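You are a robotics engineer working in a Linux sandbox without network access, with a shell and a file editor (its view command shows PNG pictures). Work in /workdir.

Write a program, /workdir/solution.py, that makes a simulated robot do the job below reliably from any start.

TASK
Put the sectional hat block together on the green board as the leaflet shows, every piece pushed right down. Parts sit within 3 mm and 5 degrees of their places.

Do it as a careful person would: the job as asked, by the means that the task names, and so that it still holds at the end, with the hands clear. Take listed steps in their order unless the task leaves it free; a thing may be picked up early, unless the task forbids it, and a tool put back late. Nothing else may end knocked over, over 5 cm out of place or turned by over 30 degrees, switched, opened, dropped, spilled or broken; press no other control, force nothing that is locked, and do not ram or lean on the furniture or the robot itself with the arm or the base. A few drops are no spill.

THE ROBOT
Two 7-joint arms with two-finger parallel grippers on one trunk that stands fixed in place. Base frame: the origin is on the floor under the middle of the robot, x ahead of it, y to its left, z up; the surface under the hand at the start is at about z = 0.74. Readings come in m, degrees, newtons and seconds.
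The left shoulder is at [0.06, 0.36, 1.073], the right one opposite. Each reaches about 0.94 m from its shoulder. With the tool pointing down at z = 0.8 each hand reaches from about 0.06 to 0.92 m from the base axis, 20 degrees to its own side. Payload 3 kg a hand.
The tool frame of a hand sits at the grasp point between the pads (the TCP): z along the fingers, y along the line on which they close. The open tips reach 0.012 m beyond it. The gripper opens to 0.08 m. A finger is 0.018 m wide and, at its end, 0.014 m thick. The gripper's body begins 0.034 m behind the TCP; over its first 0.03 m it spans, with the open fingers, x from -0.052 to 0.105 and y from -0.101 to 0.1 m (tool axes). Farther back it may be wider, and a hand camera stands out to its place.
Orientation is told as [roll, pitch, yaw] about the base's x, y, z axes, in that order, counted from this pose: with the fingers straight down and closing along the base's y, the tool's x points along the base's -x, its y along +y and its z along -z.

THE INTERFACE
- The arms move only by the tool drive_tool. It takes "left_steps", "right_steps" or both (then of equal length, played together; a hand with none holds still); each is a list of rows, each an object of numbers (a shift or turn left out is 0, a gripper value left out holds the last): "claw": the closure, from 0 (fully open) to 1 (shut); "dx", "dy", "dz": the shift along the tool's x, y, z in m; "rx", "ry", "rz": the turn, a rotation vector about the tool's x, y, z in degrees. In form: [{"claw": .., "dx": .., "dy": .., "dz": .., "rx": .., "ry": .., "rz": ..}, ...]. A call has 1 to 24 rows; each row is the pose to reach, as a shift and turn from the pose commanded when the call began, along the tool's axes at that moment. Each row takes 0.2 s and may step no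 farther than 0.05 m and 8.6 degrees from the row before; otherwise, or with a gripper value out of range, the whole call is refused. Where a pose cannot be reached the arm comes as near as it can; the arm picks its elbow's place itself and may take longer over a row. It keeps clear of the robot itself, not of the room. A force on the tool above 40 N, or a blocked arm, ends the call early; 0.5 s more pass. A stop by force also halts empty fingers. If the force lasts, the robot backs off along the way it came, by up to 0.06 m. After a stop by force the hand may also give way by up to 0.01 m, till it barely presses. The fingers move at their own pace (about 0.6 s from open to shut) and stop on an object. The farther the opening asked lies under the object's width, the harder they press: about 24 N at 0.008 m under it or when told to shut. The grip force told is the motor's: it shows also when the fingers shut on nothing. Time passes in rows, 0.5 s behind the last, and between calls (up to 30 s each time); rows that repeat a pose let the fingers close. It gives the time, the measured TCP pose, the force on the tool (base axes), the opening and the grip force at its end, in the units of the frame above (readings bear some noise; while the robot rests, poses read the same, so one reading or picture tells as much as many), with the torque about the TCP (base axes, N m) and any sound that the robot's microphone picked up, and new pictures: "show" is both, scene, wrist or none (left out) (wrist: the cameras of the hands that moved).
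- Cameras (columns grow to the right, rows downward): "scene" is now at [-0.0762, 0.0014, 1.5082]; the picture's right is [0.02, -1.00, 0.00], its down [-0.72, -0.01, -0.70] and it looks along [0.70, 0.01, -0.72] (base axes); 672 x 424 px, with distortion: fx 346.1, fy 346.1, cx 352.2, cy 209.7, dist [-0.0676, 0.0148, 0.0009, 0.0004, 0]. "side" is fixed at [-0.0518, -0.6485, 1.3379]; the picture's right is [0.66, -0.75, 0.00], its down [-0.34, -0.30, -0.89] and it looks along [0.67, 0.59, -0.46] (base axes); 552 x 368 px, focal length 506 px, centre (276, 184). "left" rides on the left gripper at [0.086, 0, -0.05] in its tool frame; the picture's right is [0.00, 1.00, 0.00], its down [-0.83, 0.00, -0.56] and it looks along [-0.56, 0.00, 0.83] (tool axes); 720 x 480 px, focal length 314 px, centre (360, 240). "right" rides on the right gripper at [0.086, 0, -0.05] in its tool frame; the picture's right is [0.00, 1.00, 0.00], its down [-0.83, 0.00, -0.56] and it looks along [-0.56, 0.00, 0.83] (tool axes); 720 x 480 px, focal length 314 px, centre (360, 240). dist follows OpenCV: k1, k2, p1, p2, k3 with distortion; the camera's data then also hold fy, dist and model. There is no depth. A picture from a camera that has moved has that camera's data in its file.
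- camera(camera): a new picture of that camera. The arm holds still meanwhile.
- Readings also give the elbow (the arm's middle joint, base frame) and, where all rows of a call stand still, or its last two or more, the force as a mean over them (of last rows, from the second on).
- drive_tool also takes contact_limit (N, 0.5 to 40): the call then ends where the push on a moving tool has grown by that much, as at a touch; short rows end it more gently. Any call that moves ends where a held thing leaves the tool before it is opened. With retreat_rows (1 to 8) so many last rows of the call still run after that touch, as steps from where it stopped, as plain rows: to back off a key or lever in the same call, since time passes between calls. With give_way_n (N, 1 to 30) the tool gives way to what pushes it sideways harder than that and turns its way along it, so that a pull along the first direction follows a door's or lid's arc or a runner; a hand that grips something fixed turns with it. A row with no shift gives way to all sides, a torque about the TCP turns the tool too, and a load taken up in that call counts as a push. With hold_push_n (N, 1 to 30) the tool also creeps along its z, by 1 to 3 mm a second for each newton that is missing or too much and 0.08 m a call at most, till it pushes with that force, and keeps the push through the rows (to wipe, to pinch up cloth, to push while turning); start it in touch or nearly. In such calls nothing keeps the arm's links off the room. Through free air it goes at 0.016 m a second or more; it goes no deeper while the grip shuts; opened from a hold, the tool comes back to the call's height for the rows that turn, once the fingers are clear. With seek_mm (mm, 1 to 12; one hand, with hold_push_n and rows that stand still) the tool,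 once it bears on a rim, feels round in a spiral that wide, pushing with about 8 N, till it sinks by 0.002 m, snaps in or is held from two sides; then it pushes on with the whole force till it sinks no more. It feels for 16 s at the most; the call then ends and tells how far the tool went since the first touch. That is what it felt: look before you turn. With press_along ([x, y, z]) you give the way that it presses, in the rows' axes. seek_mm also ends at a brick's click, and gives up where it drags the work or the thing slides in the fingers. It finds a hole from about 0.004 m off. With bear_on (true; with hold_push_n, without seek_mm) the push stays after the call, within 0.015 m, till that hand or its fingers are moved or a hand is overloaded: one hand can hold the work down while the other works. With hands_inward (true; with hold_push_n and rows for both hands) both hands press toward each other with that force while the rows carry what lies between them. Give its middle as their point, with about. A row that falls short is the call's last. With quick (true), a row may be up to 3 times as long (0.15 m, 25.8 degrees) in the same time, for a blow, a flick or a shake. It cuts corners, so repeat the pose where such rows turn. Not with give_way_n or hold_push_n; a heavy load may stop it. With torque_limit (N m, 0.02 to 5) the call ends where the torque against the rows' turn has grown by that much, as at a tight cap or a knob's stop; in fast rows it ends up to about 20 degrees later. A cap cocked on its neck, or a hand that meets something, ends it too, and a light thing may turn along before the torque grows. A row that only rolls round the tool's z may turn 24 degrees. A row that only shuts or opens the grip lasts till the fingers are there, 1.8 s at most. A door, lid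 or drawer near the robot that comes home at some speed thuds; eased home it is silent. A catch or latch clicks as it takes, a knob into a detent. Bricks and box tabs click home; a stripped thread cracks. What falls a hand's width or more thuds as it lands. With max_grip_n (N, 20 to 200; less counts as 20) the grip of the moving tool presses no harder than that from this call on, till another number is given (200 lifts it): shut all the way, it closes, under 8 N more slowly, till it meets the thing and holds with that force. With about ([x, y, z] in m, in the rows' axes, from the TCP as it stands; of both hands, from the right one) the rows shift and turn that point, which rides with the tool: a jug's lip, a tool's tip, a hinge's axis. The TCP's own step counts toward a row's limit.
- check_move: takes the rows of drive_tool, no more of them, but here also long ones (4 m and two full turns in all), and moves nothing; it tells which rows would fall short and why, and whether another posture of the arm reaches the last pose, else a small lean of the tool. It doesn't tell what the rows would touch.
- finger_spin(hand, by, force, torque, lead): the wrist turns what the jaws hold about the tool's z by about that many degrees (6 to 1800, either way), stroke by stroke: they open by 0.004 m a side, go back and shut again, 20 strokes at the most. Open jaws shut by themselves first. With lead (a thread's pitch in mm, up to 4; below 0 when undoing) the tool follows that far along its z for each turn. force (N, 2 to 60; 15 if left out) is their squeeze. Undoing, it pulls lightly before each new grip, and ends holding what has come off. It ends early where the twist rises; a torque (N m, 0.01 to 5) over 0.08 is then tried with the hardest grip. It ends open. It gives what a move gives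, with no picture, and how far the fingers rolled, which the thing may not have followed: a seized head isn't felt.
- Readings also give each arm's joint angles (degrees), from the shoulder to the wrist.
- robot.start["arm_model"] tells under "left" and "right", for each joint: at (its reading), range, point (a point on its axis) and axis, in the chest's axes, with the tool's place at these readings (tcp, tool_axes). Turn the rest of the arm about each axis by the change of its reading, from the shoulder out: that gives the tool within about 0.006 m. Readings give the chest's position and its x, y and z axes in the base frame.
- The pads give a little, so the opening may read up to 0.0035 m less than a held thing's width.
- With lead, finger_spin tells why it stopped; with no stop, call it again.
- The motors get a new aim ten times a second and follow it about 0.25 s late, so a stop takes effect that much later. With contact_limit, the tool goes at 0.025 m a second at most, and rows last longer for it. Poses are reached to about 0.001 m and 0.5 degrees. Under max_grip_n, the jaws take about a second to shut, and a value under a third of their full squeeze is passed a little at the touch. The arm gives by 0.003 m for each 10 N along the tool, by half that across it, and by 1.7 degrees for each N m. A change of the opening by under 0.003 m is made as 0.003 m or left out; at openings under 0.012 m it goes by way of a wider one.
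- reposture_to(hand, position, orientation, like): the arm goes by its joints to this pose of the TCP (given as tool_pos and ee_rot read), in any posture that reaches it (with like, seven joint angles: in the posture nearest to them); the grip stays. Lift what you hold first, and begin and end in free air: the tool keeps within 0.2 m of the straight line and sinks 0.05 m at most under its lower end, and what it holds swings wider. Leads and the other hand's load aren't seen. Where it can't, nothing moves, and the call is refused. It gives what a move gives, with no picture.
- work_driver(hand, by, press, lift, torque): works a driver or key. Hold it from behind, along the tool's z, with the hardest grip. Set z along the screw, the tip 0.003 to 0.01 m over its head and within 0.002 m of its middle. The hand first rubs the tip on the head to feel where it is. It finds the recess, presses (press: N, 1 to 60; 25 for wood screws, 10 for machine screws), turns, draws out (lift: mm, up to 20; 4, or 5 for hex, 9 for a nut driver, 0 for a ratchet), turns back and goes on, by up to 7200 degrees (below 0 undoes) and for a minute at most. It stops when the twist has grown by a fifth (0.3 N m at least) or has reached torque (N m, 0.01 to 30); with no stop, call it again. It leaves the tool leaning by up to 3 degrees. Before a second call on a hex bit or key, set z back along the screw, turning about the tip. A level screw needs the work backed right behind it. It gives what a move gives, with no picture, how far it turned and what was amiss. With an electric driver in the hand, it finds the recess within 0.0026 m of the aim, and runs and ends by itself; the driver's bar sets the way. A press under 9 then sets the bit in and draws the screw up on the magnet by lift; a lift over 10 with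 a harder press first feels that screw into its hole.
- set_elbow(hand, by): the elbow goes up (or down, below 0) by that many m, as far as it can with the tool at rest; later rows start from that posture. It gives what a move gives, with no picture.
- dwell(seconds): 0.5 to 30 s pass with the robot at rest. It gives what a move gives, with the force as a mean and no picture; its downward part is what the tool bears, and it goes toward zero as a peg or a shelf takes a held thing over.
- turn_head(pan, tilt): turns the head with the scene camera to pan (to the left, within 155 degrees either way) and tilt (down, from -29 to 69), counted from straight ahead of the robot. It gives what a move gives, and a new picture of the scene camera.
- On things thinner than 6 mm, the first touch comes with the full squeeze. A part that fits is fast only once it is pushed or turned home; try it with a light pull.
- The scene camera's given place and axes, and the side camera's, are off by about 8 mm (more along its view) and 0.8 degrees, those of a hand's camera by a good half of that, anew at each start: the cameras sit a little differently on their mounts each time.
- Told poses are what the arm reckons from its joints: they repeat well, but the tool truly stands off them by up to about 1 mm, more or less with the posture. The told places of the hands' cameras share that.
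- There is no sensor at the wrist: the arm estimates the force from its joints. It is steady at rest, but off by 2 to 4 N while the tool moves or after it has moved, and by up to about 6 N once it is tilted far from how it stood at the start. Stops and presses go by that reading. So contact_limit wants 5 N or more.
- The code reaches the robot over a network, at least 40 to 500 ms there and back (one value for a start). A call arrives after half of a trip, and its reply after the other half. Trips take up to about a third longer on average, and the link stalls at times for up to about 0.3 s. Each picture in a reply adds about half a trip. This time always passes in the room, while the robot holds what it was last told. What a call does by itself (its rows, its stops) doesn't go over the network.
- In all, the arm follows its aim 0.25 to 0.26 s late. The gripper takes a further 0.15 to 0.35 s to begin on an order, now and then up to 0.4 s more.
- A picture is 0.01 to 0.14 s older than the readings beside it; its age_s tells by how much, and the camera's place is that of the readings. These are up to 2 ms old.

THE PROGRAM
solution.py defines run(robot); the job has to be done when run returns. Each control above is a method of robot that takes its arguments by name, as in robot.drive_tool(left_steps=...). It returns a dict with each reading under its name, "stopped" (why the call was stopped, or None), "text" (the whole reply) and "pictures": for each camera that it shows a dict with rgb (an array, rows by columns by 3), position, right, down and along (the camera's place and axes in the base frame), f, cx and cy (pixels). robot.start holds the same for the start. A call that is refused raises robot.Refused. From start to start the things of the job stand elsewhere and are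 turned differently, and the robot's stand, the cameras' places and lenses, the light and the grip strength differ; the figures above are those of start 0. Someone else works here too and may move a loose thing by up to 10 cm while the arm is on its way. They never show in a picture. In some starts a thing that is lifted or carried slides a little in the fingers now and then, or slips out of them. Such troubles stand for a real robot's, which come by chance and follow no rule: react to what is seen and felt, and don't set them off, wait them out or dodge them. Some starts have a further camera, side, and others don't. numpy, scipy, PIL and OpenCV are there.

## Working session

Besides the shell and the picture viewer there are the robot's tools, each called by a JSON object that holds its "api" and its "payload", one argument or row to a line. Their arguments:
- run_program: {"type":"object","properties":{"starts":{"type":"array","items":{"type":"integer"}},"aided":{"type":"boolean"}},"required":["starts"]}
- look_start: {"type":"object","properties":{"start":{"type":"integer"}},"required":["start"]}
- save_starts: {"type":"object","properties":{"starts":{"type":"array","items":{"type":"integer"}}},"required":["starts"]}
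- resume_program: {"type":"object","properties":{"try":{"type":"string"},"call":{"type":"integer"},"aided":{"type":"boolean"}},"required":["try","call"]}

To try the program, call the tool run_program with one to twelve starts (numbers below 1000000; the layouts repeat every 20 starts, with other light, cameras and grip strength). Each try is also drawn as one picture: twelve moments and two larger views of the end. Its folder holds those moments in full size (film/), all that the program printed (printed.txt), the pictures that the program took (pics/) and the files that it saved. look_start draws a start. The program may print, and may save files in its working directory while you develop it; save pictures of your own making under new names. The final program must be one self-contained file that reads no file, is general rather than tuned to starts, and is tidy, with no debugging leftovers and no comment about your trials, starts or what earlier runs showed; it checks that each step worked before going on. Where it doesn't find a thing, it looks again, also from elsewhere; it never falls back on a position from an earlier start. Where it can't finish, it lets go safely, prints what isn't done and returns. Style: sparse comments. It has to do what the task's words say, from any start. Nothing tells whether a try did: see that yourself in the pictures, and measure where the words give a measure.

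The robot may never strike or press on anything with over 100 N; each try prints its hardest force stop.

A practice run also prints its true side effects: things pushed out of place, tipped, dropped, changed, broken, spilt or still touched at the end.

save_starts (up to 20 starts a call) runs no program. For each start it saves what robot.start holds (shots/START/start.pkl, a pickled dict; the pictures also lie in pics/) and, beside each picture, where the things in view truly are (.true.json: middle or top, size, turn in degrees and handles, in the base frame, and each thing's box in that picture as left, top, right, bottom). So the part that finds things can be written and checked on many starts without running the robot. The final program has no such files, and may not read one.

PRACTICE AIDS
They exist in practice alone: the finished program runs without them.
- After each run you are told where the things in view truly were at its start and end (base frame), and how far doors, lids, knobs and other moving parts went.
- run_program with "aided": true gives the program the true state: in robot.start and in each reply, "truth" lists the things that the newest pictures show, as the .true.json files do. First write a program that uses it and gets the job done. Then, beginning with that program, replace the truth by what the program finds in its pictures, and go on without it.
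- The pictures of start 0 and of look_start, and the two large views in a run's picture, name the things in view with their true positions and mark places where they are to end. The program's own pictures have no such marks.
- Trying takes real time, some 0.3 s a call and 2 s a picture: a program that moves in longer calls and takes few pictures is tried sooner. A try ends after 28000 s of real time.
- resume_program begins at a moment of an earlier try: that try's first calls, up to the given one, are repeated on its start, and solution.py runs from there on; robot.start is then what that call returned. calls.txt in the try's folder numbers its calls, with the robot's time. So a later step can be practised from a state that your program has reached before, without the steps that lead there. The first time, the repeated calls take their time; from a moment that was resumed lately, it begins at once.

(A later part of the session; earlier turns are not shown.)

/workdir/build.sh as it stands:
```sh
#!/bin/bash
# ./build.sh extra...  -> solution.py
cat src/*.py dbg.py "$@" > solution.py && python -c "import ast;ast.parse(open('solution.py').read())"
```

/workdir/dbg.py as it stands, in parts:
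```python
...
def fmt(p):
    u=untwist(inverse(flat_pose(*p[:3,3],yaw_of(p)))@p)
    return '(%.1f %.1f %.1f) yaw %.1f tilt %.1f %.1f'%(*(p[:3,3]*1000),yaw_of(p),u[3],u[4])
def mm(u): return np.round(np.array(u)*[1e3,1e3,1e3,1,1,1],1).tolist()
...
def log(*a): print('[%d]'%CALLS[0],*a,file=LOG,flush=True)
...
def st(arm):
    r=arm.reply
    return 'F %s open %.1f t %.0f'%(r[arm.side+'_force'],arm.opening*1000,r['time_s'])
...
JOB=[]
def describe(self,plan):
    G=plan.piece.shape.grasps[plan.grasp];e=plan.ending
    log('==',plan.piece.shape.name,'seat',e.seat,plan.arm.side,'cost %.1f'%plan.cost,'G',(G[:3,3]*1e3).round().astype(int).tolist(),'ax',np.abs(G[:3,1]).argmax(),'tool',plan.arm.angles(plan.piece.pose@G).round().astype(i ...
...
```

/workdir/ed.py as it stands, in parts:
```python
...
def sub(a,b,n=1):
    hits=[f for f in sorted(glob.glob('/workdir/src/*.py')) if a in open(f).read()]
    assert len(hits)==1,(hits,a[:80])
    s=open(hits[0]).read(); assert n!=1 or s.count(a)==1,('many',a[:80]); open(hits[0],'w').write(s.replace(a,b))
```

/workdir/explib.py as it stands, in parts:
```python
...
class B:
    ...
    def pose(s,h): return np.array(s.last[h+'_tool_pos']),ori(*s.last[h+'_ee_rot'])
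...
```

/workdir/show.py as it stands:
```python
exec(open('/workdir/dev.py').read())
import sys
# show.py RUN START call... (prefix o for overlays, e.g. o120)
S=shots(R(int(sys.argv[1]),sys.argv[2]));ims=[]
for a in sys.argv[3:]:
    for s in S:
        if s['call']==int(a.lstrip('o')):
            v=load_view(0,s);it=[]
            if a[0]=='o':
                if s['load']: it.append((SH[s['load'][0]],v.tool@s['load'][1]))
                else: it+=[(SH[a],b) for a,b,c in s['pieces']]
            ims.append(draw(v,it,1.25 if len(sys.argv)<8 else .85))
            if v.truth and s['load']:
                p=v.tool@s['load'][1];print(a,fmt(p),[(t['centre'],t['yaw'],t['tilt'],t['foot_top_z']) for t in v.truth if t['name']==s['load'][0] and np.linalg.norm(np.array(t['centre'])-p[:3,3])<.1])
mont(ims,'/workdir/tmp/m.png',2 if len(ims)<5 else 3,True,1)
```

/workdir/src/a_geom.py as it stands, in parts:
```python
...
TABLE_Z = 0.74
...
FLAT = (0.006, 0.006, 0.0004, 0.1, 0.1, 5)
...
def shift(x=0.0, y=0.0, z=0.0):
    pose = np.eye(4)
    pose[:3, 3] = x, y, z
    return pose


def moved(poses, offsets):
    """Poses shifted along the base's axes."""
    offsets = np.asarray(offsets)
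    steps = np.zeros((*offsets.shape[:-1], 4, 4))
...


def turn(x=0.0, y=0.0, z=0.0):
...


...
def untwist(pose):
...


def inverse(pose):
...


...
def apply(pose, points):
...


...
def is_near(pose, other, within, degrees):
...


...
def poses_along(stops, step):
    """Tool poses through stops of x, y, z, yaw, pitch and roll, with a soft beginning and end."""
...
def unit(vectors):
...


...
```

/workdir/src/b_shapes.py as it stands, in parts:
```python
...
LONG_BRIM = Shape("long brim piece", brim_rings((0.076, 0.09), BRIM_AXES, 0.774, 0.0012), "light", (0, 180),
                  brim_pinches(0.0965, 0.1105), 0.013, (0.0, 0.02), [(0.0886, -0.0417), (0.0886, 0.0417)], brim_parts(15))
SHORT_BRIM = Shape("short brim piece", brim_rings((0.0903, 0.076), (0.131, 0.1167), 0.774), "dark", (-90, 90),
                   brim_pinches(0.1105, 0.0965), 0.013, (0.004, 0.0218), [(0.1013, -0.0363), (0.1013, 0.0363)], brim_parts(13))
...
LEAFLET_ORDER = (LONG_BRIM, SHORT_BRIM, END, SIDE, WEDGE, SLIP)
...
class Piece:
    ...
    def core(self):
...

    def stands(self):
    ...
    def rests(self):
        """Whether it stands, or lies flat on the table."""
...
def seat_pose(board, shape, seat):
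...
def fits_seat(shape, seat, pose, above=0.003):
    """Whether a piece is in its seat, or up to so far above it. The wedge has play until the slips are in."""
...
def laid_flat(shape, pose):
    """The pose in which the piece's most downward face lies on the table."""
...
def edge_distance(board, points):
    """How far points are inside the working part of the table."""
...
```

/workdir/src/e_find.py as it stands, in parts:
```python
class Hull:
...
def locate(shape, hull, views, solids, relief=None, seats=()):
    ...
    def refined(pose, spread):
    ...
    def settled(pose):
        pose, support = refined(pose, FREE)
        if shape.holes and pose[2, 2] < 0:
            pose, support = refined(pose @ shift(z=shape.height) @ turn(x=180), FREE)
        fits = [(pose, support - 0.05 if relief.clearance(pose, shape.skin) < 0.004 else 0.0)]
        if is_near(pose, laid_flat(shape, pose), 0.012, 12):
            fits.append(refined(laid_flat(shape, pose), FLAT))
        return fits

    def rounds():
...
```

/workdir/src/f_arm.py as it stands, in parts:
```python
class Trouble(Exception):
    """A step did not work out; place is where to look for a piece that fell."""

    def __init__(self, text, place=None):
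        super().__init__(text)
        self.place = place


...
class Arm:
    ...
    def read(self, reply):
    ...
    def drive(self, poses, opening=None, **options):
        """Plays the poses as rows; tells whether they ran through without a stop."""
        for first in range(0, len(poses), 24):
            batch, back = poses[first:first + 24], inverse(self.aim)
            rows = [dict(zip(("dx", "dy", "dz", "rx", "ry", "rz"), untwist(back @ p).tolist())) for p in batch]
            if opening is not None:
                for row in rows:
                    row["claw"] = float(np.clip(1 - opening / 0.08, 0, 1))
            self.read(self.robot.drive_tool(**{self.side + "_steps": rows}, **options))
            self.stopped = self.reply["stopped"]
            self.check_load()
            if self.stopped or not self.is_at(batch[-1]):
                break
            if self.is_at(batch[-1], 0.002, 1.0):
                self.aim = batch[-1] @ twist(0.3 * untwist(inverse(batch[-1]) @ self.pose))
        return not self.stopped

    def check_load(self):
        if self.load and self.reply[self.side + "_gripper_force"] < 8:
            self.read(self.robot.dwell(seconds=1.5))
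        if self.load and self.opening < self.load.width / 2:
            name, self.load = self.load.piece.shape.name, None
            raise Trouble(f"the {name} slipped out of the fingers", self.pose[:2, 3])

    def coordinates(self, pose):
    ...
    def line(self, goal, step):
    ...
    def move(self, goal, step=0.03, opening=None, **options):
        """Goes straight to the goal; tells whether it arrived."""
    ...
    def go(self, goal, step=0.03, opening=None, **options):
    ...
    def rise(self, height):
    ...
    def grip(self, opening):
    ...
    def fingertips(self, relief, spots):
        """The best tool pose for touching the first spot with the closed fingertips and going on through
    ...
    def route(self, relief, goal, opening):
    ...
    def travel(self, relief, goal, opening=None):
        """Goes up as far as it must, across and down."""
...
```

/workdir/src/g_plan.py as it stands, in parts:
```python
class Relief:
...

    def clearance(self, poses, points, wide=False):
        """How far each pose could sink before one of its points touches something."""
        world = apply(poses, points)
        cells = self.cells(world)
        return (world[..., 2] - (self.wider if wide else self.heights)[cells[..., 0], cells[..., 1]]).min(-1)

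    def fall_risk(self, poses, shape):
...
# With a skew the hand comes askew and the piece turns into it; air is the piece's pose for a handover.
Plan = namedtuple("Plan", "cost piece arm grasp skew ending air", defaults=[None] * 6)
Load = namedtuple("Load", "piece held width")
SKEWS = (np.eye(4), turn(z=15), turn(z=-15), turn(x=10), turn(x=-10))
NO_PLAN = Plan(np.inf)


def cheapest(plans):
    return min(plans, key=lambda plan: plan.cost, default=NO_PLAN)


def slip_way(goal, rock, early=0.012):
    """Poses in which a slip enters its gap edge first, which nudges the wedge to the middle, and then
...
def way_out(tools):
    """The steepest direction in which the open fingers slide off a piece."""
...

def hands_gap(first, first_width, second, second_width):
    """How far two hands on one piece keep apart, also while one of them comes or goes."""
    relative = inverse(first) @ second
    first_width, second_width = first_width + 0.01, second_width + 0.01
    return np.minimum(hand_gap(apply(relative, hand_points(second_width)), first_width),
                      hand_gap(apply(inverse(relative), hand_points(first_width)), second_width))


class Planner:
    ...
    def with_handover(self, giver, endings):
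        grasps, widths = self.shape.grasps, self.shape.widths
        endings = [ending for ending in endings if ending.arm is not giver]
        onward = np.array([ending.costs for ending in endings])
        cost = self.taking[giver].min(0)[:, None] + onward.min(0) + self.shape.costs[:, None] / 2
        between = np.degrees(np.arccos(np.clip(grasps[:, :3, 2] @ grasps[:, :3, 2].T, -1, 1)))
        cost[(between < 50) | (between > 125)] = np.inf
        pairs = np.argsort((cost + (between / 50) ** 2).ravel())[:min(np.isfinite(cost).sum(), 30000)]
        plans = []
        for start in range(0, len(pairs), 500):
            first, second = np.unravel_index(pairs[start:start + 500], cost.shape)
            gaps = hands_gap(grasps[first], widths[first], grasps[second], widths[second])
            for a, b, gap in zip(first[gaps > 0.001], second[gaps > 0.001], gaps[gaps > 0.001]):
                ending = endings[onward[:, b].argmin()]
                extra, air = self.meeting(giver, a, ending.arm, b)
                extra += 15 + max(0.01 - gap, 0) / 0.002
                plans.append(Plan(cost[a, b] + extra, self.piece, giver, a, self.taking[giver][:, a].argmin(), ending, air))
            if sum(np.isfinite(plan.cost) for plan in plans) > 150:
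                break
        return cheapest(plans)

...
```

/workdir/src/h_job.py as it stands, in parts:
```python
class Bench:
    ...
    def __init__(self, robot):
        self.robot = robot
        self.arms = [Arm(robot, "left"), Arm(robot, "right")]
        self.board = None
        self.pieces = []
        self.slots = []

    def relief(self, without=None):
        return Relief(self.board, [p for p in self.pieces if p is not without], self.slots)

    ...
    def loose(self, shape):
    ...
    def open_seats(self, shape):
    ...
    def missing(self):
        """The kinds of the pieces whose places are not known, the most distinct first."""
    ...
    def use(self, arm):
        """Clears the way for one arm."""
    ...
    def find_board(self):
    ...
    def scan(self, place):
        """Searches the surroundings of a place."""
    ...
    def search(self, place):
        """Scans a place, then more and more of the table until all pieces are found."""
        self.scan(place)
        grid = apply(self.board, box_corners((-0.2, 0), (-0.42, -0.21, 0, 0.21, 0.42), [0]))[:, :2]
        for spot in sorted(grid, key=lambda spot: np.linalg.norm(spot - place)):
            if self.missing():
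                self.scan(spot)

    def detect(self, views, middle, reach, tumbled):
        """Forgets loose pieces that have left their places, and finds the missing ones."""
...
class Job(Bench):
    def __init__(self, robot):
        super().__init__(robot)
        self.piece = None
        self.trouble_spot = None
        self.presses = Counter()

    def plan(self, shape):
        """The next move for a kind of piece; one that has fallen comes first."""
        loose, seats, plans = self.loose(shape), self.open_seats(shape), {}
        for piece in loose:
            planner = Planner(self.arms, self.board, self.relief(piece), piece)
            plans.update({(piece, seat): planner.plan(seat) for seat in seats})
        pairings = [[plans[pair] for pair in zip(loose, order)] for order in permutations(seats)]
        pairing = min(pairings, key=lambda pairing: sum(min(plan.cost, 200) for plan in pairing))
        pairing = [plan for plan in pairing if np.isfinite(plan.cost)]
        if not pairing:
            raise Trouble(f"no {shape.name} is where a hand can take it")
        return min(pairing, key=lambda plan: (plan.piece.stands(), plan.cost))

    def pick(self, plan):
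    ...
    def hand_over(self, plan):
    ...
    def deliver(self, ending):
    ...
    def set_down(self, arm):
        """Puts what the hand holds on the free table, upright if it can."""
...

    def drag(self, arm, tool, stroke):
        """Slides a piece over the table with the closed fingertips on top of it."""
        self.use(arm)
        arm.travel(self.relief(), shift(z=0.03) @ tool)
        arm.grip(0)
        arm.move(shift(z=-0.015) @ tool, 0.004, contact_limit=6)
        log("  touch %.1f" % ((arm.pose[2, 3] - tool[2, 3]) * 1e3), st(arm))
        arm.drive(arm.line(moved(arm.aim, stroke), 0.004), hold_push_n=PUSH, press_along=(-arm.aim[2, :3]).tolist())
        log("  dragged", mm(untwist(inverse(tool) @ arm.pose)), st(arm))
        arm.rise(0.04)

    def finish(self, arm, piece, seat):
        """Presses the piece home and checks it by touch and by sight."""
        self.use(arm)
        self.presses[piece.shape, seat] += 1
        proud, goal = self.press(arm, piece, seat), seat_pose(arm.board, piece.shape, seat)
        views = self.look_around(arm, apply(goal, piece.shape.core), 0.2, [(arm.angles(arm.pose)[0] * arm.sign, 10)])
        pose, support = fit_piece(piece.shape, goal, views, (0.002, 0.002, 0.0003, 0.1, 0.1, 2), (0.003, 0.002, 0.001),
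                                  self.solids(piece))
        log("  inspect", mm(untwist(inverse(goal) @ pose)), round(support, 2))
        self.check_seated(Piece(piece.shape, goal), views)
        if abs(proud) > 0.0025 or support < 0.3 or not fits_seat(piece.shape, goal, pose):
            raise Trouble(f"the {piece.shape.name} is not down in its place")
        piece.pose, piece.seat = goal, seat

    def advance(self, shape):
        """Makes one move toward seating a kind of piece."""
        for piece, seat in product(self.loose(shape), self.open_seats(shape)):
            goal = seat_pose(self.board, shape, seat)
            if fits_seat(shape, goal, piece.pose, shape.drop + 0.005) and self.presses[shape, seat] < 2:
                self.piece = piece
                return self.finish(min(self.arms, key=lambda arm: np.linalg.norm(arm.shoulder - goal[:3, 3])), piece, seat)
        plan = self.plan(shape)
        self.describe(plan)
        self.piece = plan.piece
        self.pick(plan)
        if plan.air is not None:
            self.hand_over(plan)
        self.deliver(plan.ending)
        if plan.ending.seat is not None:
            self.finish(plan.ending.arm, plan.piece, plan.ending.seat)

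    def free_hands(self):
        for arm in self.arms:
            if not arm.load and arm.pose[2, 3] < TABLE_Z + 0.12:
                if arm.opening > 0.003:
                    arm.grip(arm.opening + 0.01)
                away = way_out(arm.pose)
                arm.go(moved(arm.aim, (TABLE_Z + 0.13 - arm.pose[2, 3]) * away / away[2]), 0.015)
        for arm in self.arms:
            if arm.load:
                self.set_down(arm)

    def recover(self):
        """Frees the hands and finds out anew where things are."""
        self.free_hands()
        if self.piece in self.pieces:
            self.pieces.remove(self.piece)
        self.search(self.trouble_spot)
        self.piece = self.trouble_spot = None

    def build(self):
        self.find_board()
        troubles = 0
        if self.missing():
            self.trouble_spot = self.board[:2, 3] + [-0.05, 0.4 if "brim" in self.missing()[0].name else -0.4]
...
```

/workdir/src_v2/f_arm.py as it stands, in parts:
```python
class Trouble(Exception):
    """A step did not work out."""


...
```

```bash
cd /workdir
cat > /tmp/e3.py <<'E'
exec(open('/workdir/ed.py').read())
sub('''    """A step did not work out; place is where to look for a piece that fell."""

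    def __init__(self, text, place=None):
        super().__init__(text)
        self.place = place
''','''    """A step did not work out."""
''')
sub('''            name, self.load = self.load.piece.shape.name, None
            raise Trouble(f"the {name} slipped out of the fingers", self.pose[:2, 3])
''','''            (piece, held, _), self.load = self.load, None
            piece.pose = self.pose @ held
            raise Trouble(f"the {piece.shape.name} slipped out of the fingers")
''')
sub('''            self.stopped = self.reply["stopped"]
''','''            self.stopped = None if "left the tool" in str(self.reply["stopped"]) else self.reply["stopped"]
''')
sub('''        fits = [(pose, support - 0.05 if relief.clearance(pose, shape.skin) < 0.004 else 0.0)]
        if is_near(pose, laid_flat(shape, pose), 0.012, 12):
            fits.append(refined(laid_flat(shape, pose), FLAT))
        return fits
''','''        flat = laid_flat(shape, pose)
        propped = relief.clearance(pose, shape.skin) < 0.004 and not is_near(pose, flat, 0.005, 4)
        return [(pose, support - 0.05)] * int(propped) + [refined(flat, FLAT) for _ in range(int(is_near(pose, flat, 0.012, 12)))]
''')
sub('''    def clearance(self, poses, points, wide=False):
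        """How far each pose could sink before one of its points touches something."""
        world = apply(poses, points)
        cells = self.cells(world)
        return (world[..., 2] - (self.wider if wide else self.heights)[cells[..., 0], cells[..., 1]]).min(-1)
''','''    def gaps(self, points, wide=False):
        cells = self.cells(points)
        return points[..., 2] - (self.wider if wide else self.heights)[cells[..., 0], cells[..., 1]]

    def clearance(self, poses, points, wide=False):
        """How far each pose could sink before one of its points touches something."""
        return self.gaps(apply(poses, points), wide).min(-1)
''')
sub('''def hands_gap(first''','''def strokes(board, relief, piece):
    """Level shifts of a piece, first those that rub on nothing and end in the open in front of the board."""
    points = apply(piece.pose, piece.shape.skin[::3])
    around = np.array([apply(turn(z=heading), (1, 0, 0)) for heading in range(0, 360, 15)])

    def overlap(offsets):
        return np.clip(-relief.gaps(points + offsets[..., None, :]) - 0.002, 0, 0.05).mean((-1, -2))

    shifts = np.vstack([length * around for length in (0.03, 0.06, 0.1)])
    rub = overlap(shifts[:, None] * np.linspace(0.2, 1, 5)[:, None])
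    crowd = overlap(shifts[:, None] + np.vstack([0.02 * around[::3], 0.045 * around[::2]]))
    ends = piece.core() + shifts
    away = np.linalg.norm((ends - apply(board, (-0.22, 0, 0)))[:, :2], axis=1)
    return shifts[np.argsort(300 * rub + 50 * crowd + away + 10 * np.maximum(0.09 - edge_distance(board, ends), 0))]


def hands_gap(first''')
s=open('/workdir/src/h_job.py').read()
i=s.index("    def drag(self");j=s.index("    def finish(self")
s=s[:i]+'''    def drag(self, piece):
        """Slides a piece that no hand can take toward the open table, with the closed fingertips on top of it."""
        relief, skin = self.relief(), apply(piece.pose, piece.shape.skin)
        self.drags[piece.shape] += 1
        for stroke in strokes(self.board, self.relief(piece), piece)[2 * (self.drags[piece.shape] - 1):40]:
            spot = piece.core() - unit(stroke) * min(0.012, 0.2 * np.ptp(skin[:, 2]))
            spot[2] = skin[np.linalg.norm((skin - spot)[:, :2], axis=1) < 0.016, 2].max(initial=spot[2])
            way = [spot + share * stroke - [0, 0, 0.015 * share * (not piece.rests())] for share in np.linspace(0, 1, 6)]
            cost, tool, arm = min(((*arm.fingertips(relief, way), arm) for arm in self.arms), key=lambda touch: touch[0])
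            if cost < 20:
                break
        else:
            raise Trouble(f"no hand can get at the {piece.shape.name}")
        log("== drag", piece.shape.name, arm.side, stroke.round(3), round(cost, 1), "from", fmt(piece.pose))
        self.use(arm)
        arm.travel(relief, shift(z=0.03) @ tool)
        arm.grip(0)
        arm.move(shift(z=-0.015) @ tool, 0.004, contact_limit=6)
        log("  touch %.1f" % ((arm.pose[2, 3] - tool[2, 3]) * 1e3), st(arm))
        arm.drive(arm.line(moved(arm.aim, stroke), 0.005), hold_push_n=6, press_along=(-arm.aim[2, :3]).tolist())
        log("  dragged", mm(untwist(inverse(tool) @ arm.pose)), st(arm))
        piece.pose = moved(piece.pose, stroke)
        arm.rise(0.04)

'''+s[j:]
i=s.index("    def advance(self")
s=s[:i]+'''    def advance(self, shape):
        """Makes one move toward seating a kind of piece."""
        if not self.loose(shape):
            raise Trouble(f"a {shape.name} is nowhere to be seen")
        for piece, seat in product(self.loose(shape), self.open_seats(shape)):
            goal = seat_pose(self.board, shape, seat)
            if fits_seat(shape, goal, piece.pose, shape.drop + 0.005) and self.presses[shape, seat] < 2:
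                self.piece = piece
                return self.finish(min(self.arms, key=lambda arm: np.linalg.norm(arm.shoulder - goal[:3, 3])), piece, seat)
        plan = self.plan(shape)
        self.piece = plan.piece
        if np.isinf(plan.cost):
            self.drag(plan.piece)
            return self.recover()
        self.describe(plan)
        self.pick(plan)
        if plan.air is not None:
            self.hand_over(plan)
        self.deliver(plan.ending)
        if plan.ending.seat is not None:
            self.finish(plan.ending.arm, plan.piece, plan.ending.seat)

    def free_hands(self):
        for arm in self.arms:
            if not arm.load and arm.pose[2, 3] < TABLE_Z + 0.12:
                if arm.opening > 0.003:
                    arm.grip(arm.opening + 0.01)
                away = way_out(arm.pose)
                arm.go(moved(arm.aim, (TABLE_Z + 0.13 - arm.pose[2, 3]) * away / away[2]), 0.015)
        for arm in self.arms:
            if arm.load:
                self.set_down(arm)

    def recover(self):
        """Frees the hands, and looks anew for the piece that was in work and for any other that is missing."""
        self.free_hands()
        if self.piece:
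            self.pieces.remove(self.piece)
            self.last_seen, self.piece = self.piece.core()[:2], None
        self.search(self.last_seen)

    def build(self):
        self.find_board()
        troubles, unsure = 0, bool(self.missing())
        self.last_seen = self.board[:2, 3] + [-0.05, 0.4 if {LONG_BRIM, SHORT_BRIM} & set(self.missing()) else -0.4]
        for shape in LEAFLET_ORDER:
            while self.open_seats(shape):
                try:
                    if unsure:
                        self.recover()
                    self.advance(shape)
                    self.piece, unsure = None, False
                except Trouble as trouble:
                    troubles, unsure = troubles + 1, True
                    log("TROUBLE", trouble)
                    if troubles > 12 or self.searches > 2 or self.drags[shape] > 5:
                        return
        self.use(None)
'''
s=s.replace('''        self.trouble_spot = None
        self.presses = Counter()
''','''        self.last_seen = None
        self.presses, self.drags = Counter(), Counter()
''')
s=s.replace('''        self.slots = []

''','''        self.slots = []
        self.searches = 0

''',1)
s=s.replace('''                self.scan(spot)
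''','''                self.scan(spot)
        self.searches += bool(self.missing())
''')
s=s.replace('''        pairing = [plan for plan in pairing if np.isfinite(plan.cost)]
        if not pairing:
            raise Trouble(f"no {shape.name} is where a hand can take it")
        return min(pairing, key=lambda plan: (plan.piece.stands(), plan.cost))
''','''        return min(pairing, key=lambda plan: (plan.piece.stands(), plan.cost))
''')
open('/workdir/src/h_job.py','w').write(s)
sub('''NO_PLAN = Plan(np.inf)


def cheapest(plans):
    return min(plans, key=lambda plan: plan.cost, default=NO_PLAN)
''','''

def cheapest(plans):
    return min(plans, key=lambda plan: plan.cost)
''')
sub("        plans = []\n        for start","        plans = [Plan(np.inf, self.piece)]\n        for start")
sub("defaults=[None] * 6","defaults=[None] * 5")
E
python /tmp/e3.py; sed -n '/def settled/,/def rounds/p' src/e_find.py; cat t19.py
```

```text
    def settled(pose):
        pose, support = refined(pose, FREE)
        if shape.holes and pose[2, 2] < 0:
            pose, support = refined(pose @ shift(z=shape.height) @ turn(x=180), FREE)
        flat = laid_flat(shape, pose)
        propped = relief.clearance(pose, shape.skin) < 0.004 and not is_near(pose, flat, 0.005, 4)
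        return [(pose, support - 0.05)] * int(propped) + [refined(flat, FLAT) for _ in range(int(is_near(pose, flat, 0.012, 12)))]

    def rounds():
exec(open('t_plan.py').read())
rng=np.random.default_rng(int(sys.argv[1]))
CASES={'slip':(SLIP,[(0,90,0),(0,-90,0)]),'side':(SIDE,[(0,90,0),(0,-90,0),(90,0,0)]),'wedge':(WEDGE,[(0,90,0),(90,0,0),(180,0,0)]),'end':(END,[(0,90,0),(0,-90,0)])}
for name in sys.argv[2:]:
  shape,turns=CASES[name]
  for tr in turns:
    out=[];t0=time.time()
    for n in range(10):
        job=layout(int(rng.choice([0,1,2,3,4,5,6,7,8,9,10,11,12,13,14,15,17,18,19])))
        for sh in LEAFLET_ORDER[:LEAFLET_ORDER.index(shape)]:
            for p,q in zip(job.loose(sh),sh.seats): p.pose,p.seat=seat_pose(job.board,sh,q),q
        piece=job.loose(shape)[0];bare=job.relief(piece)
        while True:
            pose=laid_flat(shape,shift(*apply(job.board,[rng.uniform(-.2,.1),rng.uniform(-.48,-.15),0]))@turn(z=rng.uniform(0,360))@turn(*tr)@shift(*-shape.core))
            if bare.clearance(pose,shape.skin)>-.001: break
        piece.pose=pose
        P=Planner(job.arms,job.board,bare,piece);plan=cheapest(P.plan(q) for q in shape.seats)
        if np.isinf(plan.cost): out.append('X' if all(np.isinf(t.min()) for t in P.taking.values()) else 'x');continue
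        out.append(('H' if plan.air is not None else '')+('D' if plan.ending.seat is None else 'S')+'%.0f'%plan.cost+('k' if plan.skew else ''))
        if n==0: job.describe(plan)
    print(name,tr,' '.join(out),'t%.1f'%((time.time()-t0)/10),flush=True)
```

```bash
cd /workdir; cat > inject.py <<'E'
RNG=[None];DONE=Counter()
_travel=Arm.travel
def travel(arm,relief,goal,opening=None):
    if arm.load:
        sh=arm.load.piece.shape
        if RNG[0] is None: RNG[0]=np.random.default_rng(int(abs(JOB[0].board[0,3])*1e7)+SEED)
        if DONE[sh]<1 and RNG[0].random()<CHANCE[sh.name]:
            DONE[sh]+=1
            stops=arm.route(relief,goal,None);arm.rise(stops[0,2]-arm.pose[2,3])
            poses=np.array(poses_along([arm.coordinates(arm.aim),*stops[1:],arm.coordinates(goal)],.02))
            h=np.clip((poses@arm.load.held)[:,2,3]-TABLE_Z-.014,.0005,1);k=max(RNG[0].choice(len(h),p=h/h.sum())-2,1)
            arm.drive(poses[:max(k-3,1)]);load,arm.load=arm.load,None
            back=inverse(arm.aim);idx=list(range(max(k-3,1),k+4))
            rows=[dict(zip(("dx","dy","dz","rx","ry","rz"),untwist(back@poses[min(i,len(poses)-1)]).tolist()),claw=1.0 if i<k else 1-(load.width+.008)/.08) for i in idx]
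            arm.read(arm.robot.drive_tool(**{arm.side+'_steps':rows}));log('INJECT',sh.name,fmt(poses[min(k+2,len(poses)-1)]@load.held))
            arm.rise(.04);arm.grip(0);arm.grip(0);arm.load=load;arm.check_load();return
    return _travel(arm,relief,goal,opening)
Arm.travel=travel
SEED=0
CHANCE={'long brim piece':.4,'short brim piece':.4,'crown end piece':.5,'crown side piece':.5,'crown wedge':.7,'sizing slip':.5}
E
cat > g.sh <<'E'
#!/bin/bash
# g.sh RUN [start] : condensed logs
for d in runs/$(printf %03d $1)_start${2:-*}; do echo "=== $d"; awk '/TROUBLE|INJECT|== drag/{t=1} /TROUBLE|INJECT|SLID|failed|forget|cpu|push|== drag|touch -?[0-9]|hand over|AIR|seat None/{print;next} /found/{if(t)print}' $d/log.txt | grep -v -E "go failed|text:" | sed -e 's/ piece//; s/out of the fingers//; s/crown //' | cut -c1-${W:-170}; grep -A12 Traceback $d/printed.txt 2>/dev/null | tail -8; done
E
chmod +x g.sh; ./build.sh aid.py; python t_plan.py 2 3 10 18
```

```text
2 0 5 0 3 0 0 0 D6(y0 z60 p12 e0) 0 4 4 4 t6
3 0 5 0 1 0 0 0 0 D10 4 4 4 t5
10 0 5 0 0 0 0 0 1 D9 4 4 4 t5
18 0 5 0 0 0 0 0 0 9 4 4 t3
```

{"api": "run_program", "payload": {
  "starts": [2,6,14,15],
  "aided": true
}}

```text
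start 2: the program ran to its end; ended at 669 s after 382 calls; force stops 0; side effects: none; picture: runs/025_start2/film.png
truly, at the start (base frame, m): long brim piece middle [0.632, 0.058, 0.752], turned 0.0 degrees; short brim piece middle [0.685, 0.138, 0.752], turned 90.0 degrees; crown end piece middle [0.559, -0.337, 0.777], turned -91.0 degrees; crown side piece middle [0.695, -0.323, 0.777], turned -86.0 degrees; sizing slip middle [0.594, -0.535, 0.782], turned -111.0 degrees; long brim piece middle [0.643, 0.232, 0.752], turned 2.0 degrees; short brim piece middle [0.613, 0.324, 0.752], turned 84.0 degrees; crown end piece middle [0.584, -0.433, 0.777], turned -77.0 degrees; crown side piece middle [0.717, -0.595, 0.777], turned -153.0 degrees; sizing slip middle [0.582, -0.569, 0.782], turned -111.0 degrees; crown wedge middle [0.702, -0.425, 0.777], turned -100.0 degrees; leaflet middle [0.883, 0.085, 0.873], turned -90.0 degrees
truly, at the end (base frame, m): long brim piece middle [0.728, -0.13, 0.77], turned -90.0 degrees; short brim piece middle [0.642, -0.227, 0.77], turned -90.0 degrees; crown end piece middle [0.642, -0.189, 0.795], turned -90.0 degrees; crown side piece middle [0.689, -0.13, 0.795], turned -90.0 degrees; sizing slip middle [0.644, -0.157, 0.795], turned -90.0 degrees; long brim piece middle [0.556, -0.13, 0.77], turned 90.0 degrees; short brim piece middle [0.642, -0.033, 0.77], turned 90.0 degrees; crown end piece middle [0.642, -0.071, 0.795], turned 90.0 degrees; crown side piece middle [0.595, -0.13, 0.795], turned 90.0 degrees; sizing slip middle [0.642, -0.104, 0.795], turned 90.0 degrees; crown wedge middle [0.642, -0.13, 0.795], turned 90.0 degrees; red felt flower middle [0.555, 0.515, 0.746], turned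 -90.0 degrees; yellow felt flower middle [0.555, 0.43, 0.746], turned -67.0 degrees; slip holder middle [0.588, -0.552, 0.751], turned -111.0 degrees; pink felt flower middle [0.64, 0.515, 0.746], turned -44.0 degrees; blue felt flower middle [0.64, 0.43, 0.746], turned -21.0 degrees

start 6: the program ran to its end; ended at 848 s after 491 calls; force stops 1, the hardest at 45 N; side effects: none; picture: runs/025_start6/film.png
truly, at the start (base frame, m): long brim piece middle [0.64, 0.27, 0.752], turned 0.0 degrees; short brim piece middle [0.64, 0.35, 0.752], turned 90.0 degrees; crown end piece middle [0.61, -0.143, 0.777], turned -94.0 degrees; crown side piece middle [0.732, -0.151, 0.777], turned -39.0 degrees; sizing slip middle [0.566, -0.324, 0.782], turned -95.0 degrees; long brim piece middle [0.651, 0.465, 0.752], turned 10.0 degrees; short brim piece middle [0.449, 0.44, 0.752], turned -94.0 degrees; crown end piece middle [0.5, -0.237, 0.777], turned -77.0 degrees; crown side piece middle [0.642, -0.263, 0.777], turned -100.0 degrees; sizing slip middle [0.563, -0.359, 0.782], turned -95.0 degrees; crown wedge middle [0.618, -0.427, 0.777], turned -172.0 degrees; slip holder middle [0.565, -0.342, 0.751], turned -95.0 degrees; leaflet middle [0.881, 0.278, 0.873], turned -86.0 degrees; leaflet middle [0.876, -0.22, 0.873], turned 90.0 degrees
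truly, at the end (base frame, m): long brim piece middle [0.556, 0.07, 0.77], turned 90.0 degrees; short brim piece middle [0.642, -0.027, 0.77], turned -90.0 degrees; crown end piece middle [0.642, 0.01, 0.795], turned -90.0 degrees; crown side piece middle [0.595, 0.071, 0.795], turned 90.0 degrees; sizing slip middle [0.642, 0.097, 0.795], turned 90.0 degrees; long brim piece middle [0.728, 0.07, 0.77], turned -90.0 degrees; short brim piece middle [0.642, 0.167, 0.77], turned 90.0 degrees; crown end piece middle [0.642, 0.13, 0.795], turned 90.0 degrees; crown side piece middle [0.689, 0.071, 0.795], turned -90.0 degrees; sizing slip middle [0.641, 0.043, 0.795], turned -90.0 degrees; crown wedge middle [0.642, 0.07, 0.795], turned 90.0 degrees; slip holder middle [0.565, -0.341, 0.751], turned -95.0 degrees; yellow felt flower middle [0.555, 0.63, 0.746], turned -67.0 degrees; red felt flower middle [0.555, 0.715, 0.746], turned -90.0 degrees; blue felt flower middle [0.64, 0.63, 0.746], turned -21.0 degrees
truly, parts that move: iron heat dial turns from 0 (shut) to 270 (open) degrees: 0 at the start, 0 to 0 on the way, 0 at the end

start 14: the program ran to its end; ended at 670 s after 377 calls; force stops 0; side effects: none; picture: runs/025_start14/film.png
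truly, at the start (base frame, m): long brim piece middle [0.571, 0.11, 0.752], turned 0.0 degrees; short brim piece middle [0.59, 0.2, 0.752], turned 90.0 degrees; crown end piece middle [0.538, -0.292, 0.777], turned -98.0 degrees; crown side piece middle [0.662, -0.263, 0.777], turned -88.0 degrees; sizing slip middle [0.435, -0.483, 0.782], turned -101.0 degrees; long brim piece middle [0.59, 0.28, 0.752], turned 0.0 degrees; short brim piece middle [0.553, 0.381, 0.752], turned -83.0 degrees; crown end piece middle [0.52, -0.401, 0.777], turned -91.0 degrees; crown side piece middle [0.588, -0.472, 0.777], turned -92.0 degrees; sizing slip middle [0.428, -0.518, 0.782], turned -101.0 degrees; crown wedge middle [0.644, -0.396, 0.777], turned 36.0 degrees; slip holder middle [0.431, -0.501, 0.751], turned -101.0 degrees; leaflet middle [0.847, 0.079, 0.873], turned -91.0 degrees; leaflet middle [0.826, -0.37, 0.873], turned 90.0 degrees
truly, at the end (base frame, m): long brim piece middle [0.506, -0.08, 0.77], turned 90.0 degrees; short brim piece middle [0.592, 0.017, 0.77], turned 90.0 degrees; crown end piece middle [0.592, -0.139, 0.795], turned -90.0 degrees; crown side piece middle [0.639, -0.079, 0.795], turned -90.0 degrees; sizing slip middle [0.594, -0.053, 0.795], turned 90.0 degrees; long brim piece middle [0.678, -0.08, 0.77], turned -90.0 degrees; short brim piece middle [0.592, -0.177, 0.77], turned -90.0 degrees; crown end piece middle [0.592, -0.021, 0.795], turned 90.0 degrees; crown side piece middle [0.545, -0.079, 0.795], turned 90.0 degrees; sizing slip middle [0.592, -0.106, 0.795], turned -90.0 degrees; crown wedge middle [0.592, -0.08, 0.795], turned -90.0 degrees; slip holder middle [0.431, -0.501, 0.751], turned -102.0 degrees; yellow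 felt flower middle [0.505, 0.48, 0.746], turned -67.0 degrees; red felt flower middle [0.505, 0.565, 0.746], turned -90.0 degrees; blue felt flower middle [0.59, 0.48, 0.746], turned -21.0 degrees; pink felt flower middle [0.59, 0.565, 0.746], turned -44.0 degrees

start 15: the program ran to its end; ended at 827 s after 438 calls; force stops 0; side effects: none; picture: runs/025_start15/film.png
truly, at the start (base frame, m): long brim piece middle [0.733, 0.213, 0.752], turned -2.0 degrees; short brim piece middle [0.74, 0.3, 0.752], turned 90.0 degrees; crown end piece middle [0.639, -0.178, 0.777], turned -111.0 degrees; crown side piece middle [0.789, -0.176, 0.777], turned -71.0 degrees; sizing slip middle [0.715, -0.402, 0.782], turned -67.0 degrees; long brim piece middle [0.74, 0.38, 0.752], turned 0.0 degrees; short brim piece middle [0.637, 0.478, 0.752], turned 81.0 degrees; crown end piece middle [0.64, -0.287, 0.777], turned -91.0 degrees; crown side piece middle [0.825, -0.355, 0.777], turned -90.0 degrees; sizing slip middle [0.729, -0.435, 0.782], turned -67.0 degrees; crown wedge middle [0.757, -0.287, 0.777], turned -73.0 degrees; leaflet middle [0.991, 0.217, 0.873], turned -93.0 degrees; slip holder middle [0.722, -0.418, 0.751], turned -67.0 degrees
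truly, at the end (base frame, m): long brim piece middle [0.656, 0.02, 0.77], turned 90.0 degrees; short brim piece middle [0.742, -0.077, 0.77], turned -90.0 degrees; crown end piece middle [0.742, 0.08, 0.795], turned 90.0 degrees; crown side piece middle [0.789, 0.021, 0.795], turned -90.0 degrees; sizing slip middle [0.742, 0.047, 0.795], turned 90.0 degrees; long brim piece middle [0.827, 0.02, 0.77], turned -90.0 degrees; short brim piece middle [0.742, 0.116, 0.77], turned 90.0 degrees; crown end piece middle [0.742, -0.039, 0.795], turned -89.0 degrees; crown side piece middle [0.695, 0.021, 0.795], turned 90.0 degrees; sizing slip middle [0.742, -0.006, 0.795], turned -90.0 degrees; crown wedge middle [0.742, 0.02, 0.795], turned 90.0 degrees; yellow felt flower middle [0.655, 0.58, 0.746], turned -67.0 degrees; red felt flower middle [0.655, 0.665, 0.746], turned -90.0 degrees
truly, parts that move: iron heat dial turns from 0 (shut) to 270 (open) degrees: 0 at the start, 0 to 0 on the way, 0 at the end
```

```bash
cd /workdir; ./g.sh 25
```

```text
=== runs/025_start14
[105] TROUBLE the short brim is no longer in its place
[118]   found short brim (590.0 199.7 739.5) yaw 89.9 tilt -0.0 -0.0 0.77 d [0.0, -0.3, -0.5] yaw -0.1 tilt 0/0.0
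[123] TROUBLE the short brim is no longer in its place
[136]   found short brim (589.9 199.6 739.6) yaw 89.8 tilt 0.0 -0.0 0.78 d [-0.1, -0.4, -0.4] yaw -0.2 tilt 0/0.0
[377] cpu 43.067793949 seated 11
=== runs/025_start15
[63]   held [-0.0, 0.2, 0.2, 0.1, -0.1, -0.2] 0.19 [-2.9, -0.1, 12.4, 0.3, -0.0, 0.2] 0.5 SLID
[65]   held [0.3, 0.0, 0.1, 0.1, 0.1, 0.2] 0.47 [10.4, 0.6, 0.3, -0.2, 0.3, 5.0] 0.7 SLID
[139] TROUBLE the short brim slipped 
[151]   found short brim (773.0 219.9 739.6) yaw 127.1 tilt -0.0 0.0 0.76 d [-0.0, -0.1, -0.4] yaw 0.1 tilt 0/0.0
[257]   held [0.4, -0.2, 0.1, 0.1, 0.3, -0.1] 0.04 [5.1, -0.6, 5.1, -0.1, -40.5, -0.6] 0.45 SLID
[260] TROUBLE the right hand did not get through: out of reach
[264]   held [-0.2, -0.1, 0.4, 0.1, -0.2, -0.0] 0.08 [-3.9, 0.4, 4.3, -1.1, 22.8, -1.4] 0.93 SLID
[283]   found side (521.7 19.3 740.0) yaw 59.4 tilt 0.0 0.0 0.89 d [-0.3, -0.7, 0.5] yaw 0.4 tilt 0/0.0
[308] == side seat None right cost 5.1 G [1, 0, 52] ax 1 tool [0, 0, 0] skew 0  from (824.4 -353.8 740.2) yaw 0.1 tilt 0.0 -0.0
[368]   held [0.4, -0.0, 0.4, -0.1, 0.1, -0.0] 0.33 [-1.2, 0.0, 12.6, -0.1, -0.5, -0.2] 0.76 SLID
[438] cpu 50.039233729 seated 11
=== runs/025_start2
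[240] == side seat None right cost 5.7 G [-7, 0, 60] ax 1 tool [-63, -12, 0] skew 0  from (717.4 -595.3 740.1) yaw -63.3 tilt -0.0 -0.0
[258]   held [-0.4, 0.0, -0.5, -0.0, -0.1, 0.1] 0.19 [-5.2, -0.1, 13.0, -0.1, -2.4, 0.2] 0.94 SLID
[316]   held [0.0, -0.0, 1.4, 0.0, 0.2, -0.0] 0.41 [-0.2, -0.0, 2.9, -0.1, -0.2, 0.0] 0.6 SLID
[382] cpu 42.99308309 seated 11
=== runs/025_start6
[62] TROUBLE the left hand did not get through: stopped in row 18 (left hand): the force on the tool passed its limit at 45 N (the readings are from after the stop); the 
[64]   held [0.0, -0.2, -0.1, -0.3, -0.5, 0.0] 0.15 [13.4, 0.9, 12.4, -0.5, -0.5, 5.9] 0.73 SLID
[80]   found long brim (403.1 73.2 739.6) yaw -149.7 tilt -0.0 -0.0 0.8 d [1.1, -0.8, -0.4] yaw 0.3 tilt 0/0.0
[168] TROUBLE the short brim slipped 
[180]   found short brim (449.0 323.2 739.4) yaw 79.6 tilt -0.0 -0.0 0.72 d [1.0, 0.2, -0.6] yaw 0.6 tilt 0/0.0
[296] TROUBLE the side is no longer in its place
[308]   found side (713.9 -315.3 740.0) yaw -29.7 tilt 0.0 -0.0 0.75 d [-1.1, -0.3, 0.5] yaw -0.7 tilt 0/0.0
[321] TROUBLE the side slipped 
[332]   found side (687.8 -132.6 739.9) yaw -1.0 tilt 0.0 0.0 0.6 d [-1.2, 0.3, 0.4] yaw -1.0 tilt 0/0.0
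[395]   held [0.4, -0.2, 0.4, -0.8, -0.6, -0.0] 0.59 [0.7, -0.1, 3.2, -0.5, -1.2, 0.1] 0.78 SLID
[397]   held [-0.1, 0.0, 0.0, -0.1, 0.1, -0.1] 0.68 [-0.1, 0.0, 0.1, -0.1, -0.1, -0.0] 0.81 SLID
[439]   held [-0.2, -0.0, 0.2, -0.3, 0.1, -0.0] 0.31 [-1.8, 0.1, 2.5, -1.2, -1.5, 0.1] 0.5 SLID
[449]   push 14.5 F [-3.6, -0.4, 24.2] open 0.0 t 772
[453] TROUBLE the sizing slip is not down in its place
[465]   found sizing slip (631.6 44.0 770.1) yaw -89.4 tilt -10.1 1.3 0.64 d [1.2, 0.2, -1.0] yaw 0.6 tilt 10/10.2
[491] cpu 76.057938092 seated 11
```

```bash
cd /workdir; sed -n '/^\[100\]/,/^\[143\]/p' runs/025_start14/log.txt | cut -c1-150; echo; sed -n '/^\[24[0-9]\] ==/,/^\[266\]/p' runs/025_start15/log.txt | cut -c1-250; grep -E "^(25[0-9]|260) " runs/025_start15/joints.txt; echo;  sed -n '/^\[4[0-9]\] ==/,/^\[66\]/p' runs/025_start6/log.txt | cut -c1-200;  grep -E "^(59|6[0-3]) " runs/025_start6/joints.txt; sed -n '/^\[439\]/,/^\[453\]/p' runs/025_start6/log.txt | cut -c1-200; python show.py 25 14 o103 o105 o123 o141
```

```text
251 drive r [790, -176, 804] [0, 6, -71] [5, 58, 11, 70, -4, 53, 85] el [367, -315, 1174]
252 drive r [575, -122, 804] [0, 6, -27] [0, 32, 23, 120, -14, 35, 60] el [293, -326, 1299]
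253 set_e r [575, -122, 804] [0, 6, -28] [11, 30, 13, 120, -4, 34, 53] el [282, -299, 1305]
254 drive r [508, 20, 805] [0, 6, 90] [12, 37, 29, 114, -33, 42, -26] el [292, -268, 1284]
255 set_e r [508, 20, 805] [0, 6, 90] [17, 35, 24, 114, -29, 41, -28] el [283, -256, 1288]
256 drive r [698, 22, 842] [0, 6, 90] [18, 55, 21, 70, -26, 63, -46] el [340, -239, 1190]
258 drive r [696, 26, 843] [0, 30, 90] [36, 76, 8, 28, -30, 95, -49] el [319, -161, 1067]
259 drive r [696, 25, 843] [0, 30, 90] [36, 76, 6, 29, -30, 95, -49] el [319, -161, 1069]
260 drive r [695, 25, 843] [0, 31, 90] [36, 76, 6, 29, -30, 95, -48] el [319, -161, 1070]

[47] == long brim piece seat 180 left cost 0.2 G [10, 0, 16] ax 0 tool [-180, 0, 0] skew 0  from (642.2 271.1 739.6) yaw 90.1 tilt 0.0 -0.0
[52]   pre [-0.5, 0.8, -0.2, -0.0, -0.0, 0.2] 0.77
[54]   pre [-0.3, 0.9, -0.6, -0.0, -0.0, 0.2] 0.72
[59]   shut [-0.6, 0.4, 0.0, -0.2, 0.3, -0.2] 0.75 0.041
[62]    stop: stopped in row 18 (left hand): the force on the tool passed its limit at 45 N (the readings are from after the stop); the commanded pose is now the me
[62] TROUBLE the left hand did not get through: stopped in row 18 (left hand): the force on the tool passed its limit at 45 N (the readings are from after the stop); the commanded pose is now the meas
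[64]   held [0.0, -0.2, -0.1, -0.3, -0.5, 0.0] 0.15 [13.4, 0.9, 12.4, -0.5, -0.5, 5.9] 0.73 SLID
[64]     truth d [0.6, -1.7, -1.1] yaw 0.8 tilt 0/0.4
[66]   held [0.1, -0.1, 0.1, 0.0, 0.0, 0.2] 0.77 [0.1, -0.2, 0.1, -0.0, 0.0, 0.3] 0.77 
60 drive l [641, 280, 770] [0, 0, -180] [-11, 37, 18, 117, -22, 29, -157] el [314, 384, 1276]
61 drive l [404, 174, 768] [0, 0, -134] [20, 18, 5, 155, -14, 7, -95] el [224, 292, 1347]
62 drive l [525, 70, 807] [-2, 0, -90] [33, 27, -1, 126, 3, 30, -60] el [241, 244, 1319]
63 drive l [393, 68, 767] [0, 0, -60] [48, 23, -5, 146, 9, 12, -26] el [198, 219, 1333]
[439]   held [-0.2, -0.0, 0.2, -0.3, 0.1, -0.0] 0.31 [-1.8, 0.1, 2.5, -1.2, -1.5, 0.1] 0.5 SLID
[439]     truth d [4.0, 1.3, -2.9] yaw -0.3 tilt 0/2.1
[439]   board [0.6, 0.1, -0.0, 0.0, 0.0, 0.0] 0.44
[443]   down early 9.7 [0.1, 1.1, 12.2, -0.2, 0.2, 0.0] F [1.0, 1.1, 4.7] open 5.3 t 761
[448]    stop: stopped in row 8 (right hand): the force on the tool changed by as much as was asked; the commanded pose now lies on the row's line, as far along as t
[448]   press 15.2 F [-0.2, 1.5, 1.6] open 0.0 t 768
[449]   push 14.5 F [-3.6, -0.4, 24.2] open 0.0 t 772
[453]   inspect [0.2, 0.1, 0.0, -0.0, -0.0, 0.1] 0.74
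```

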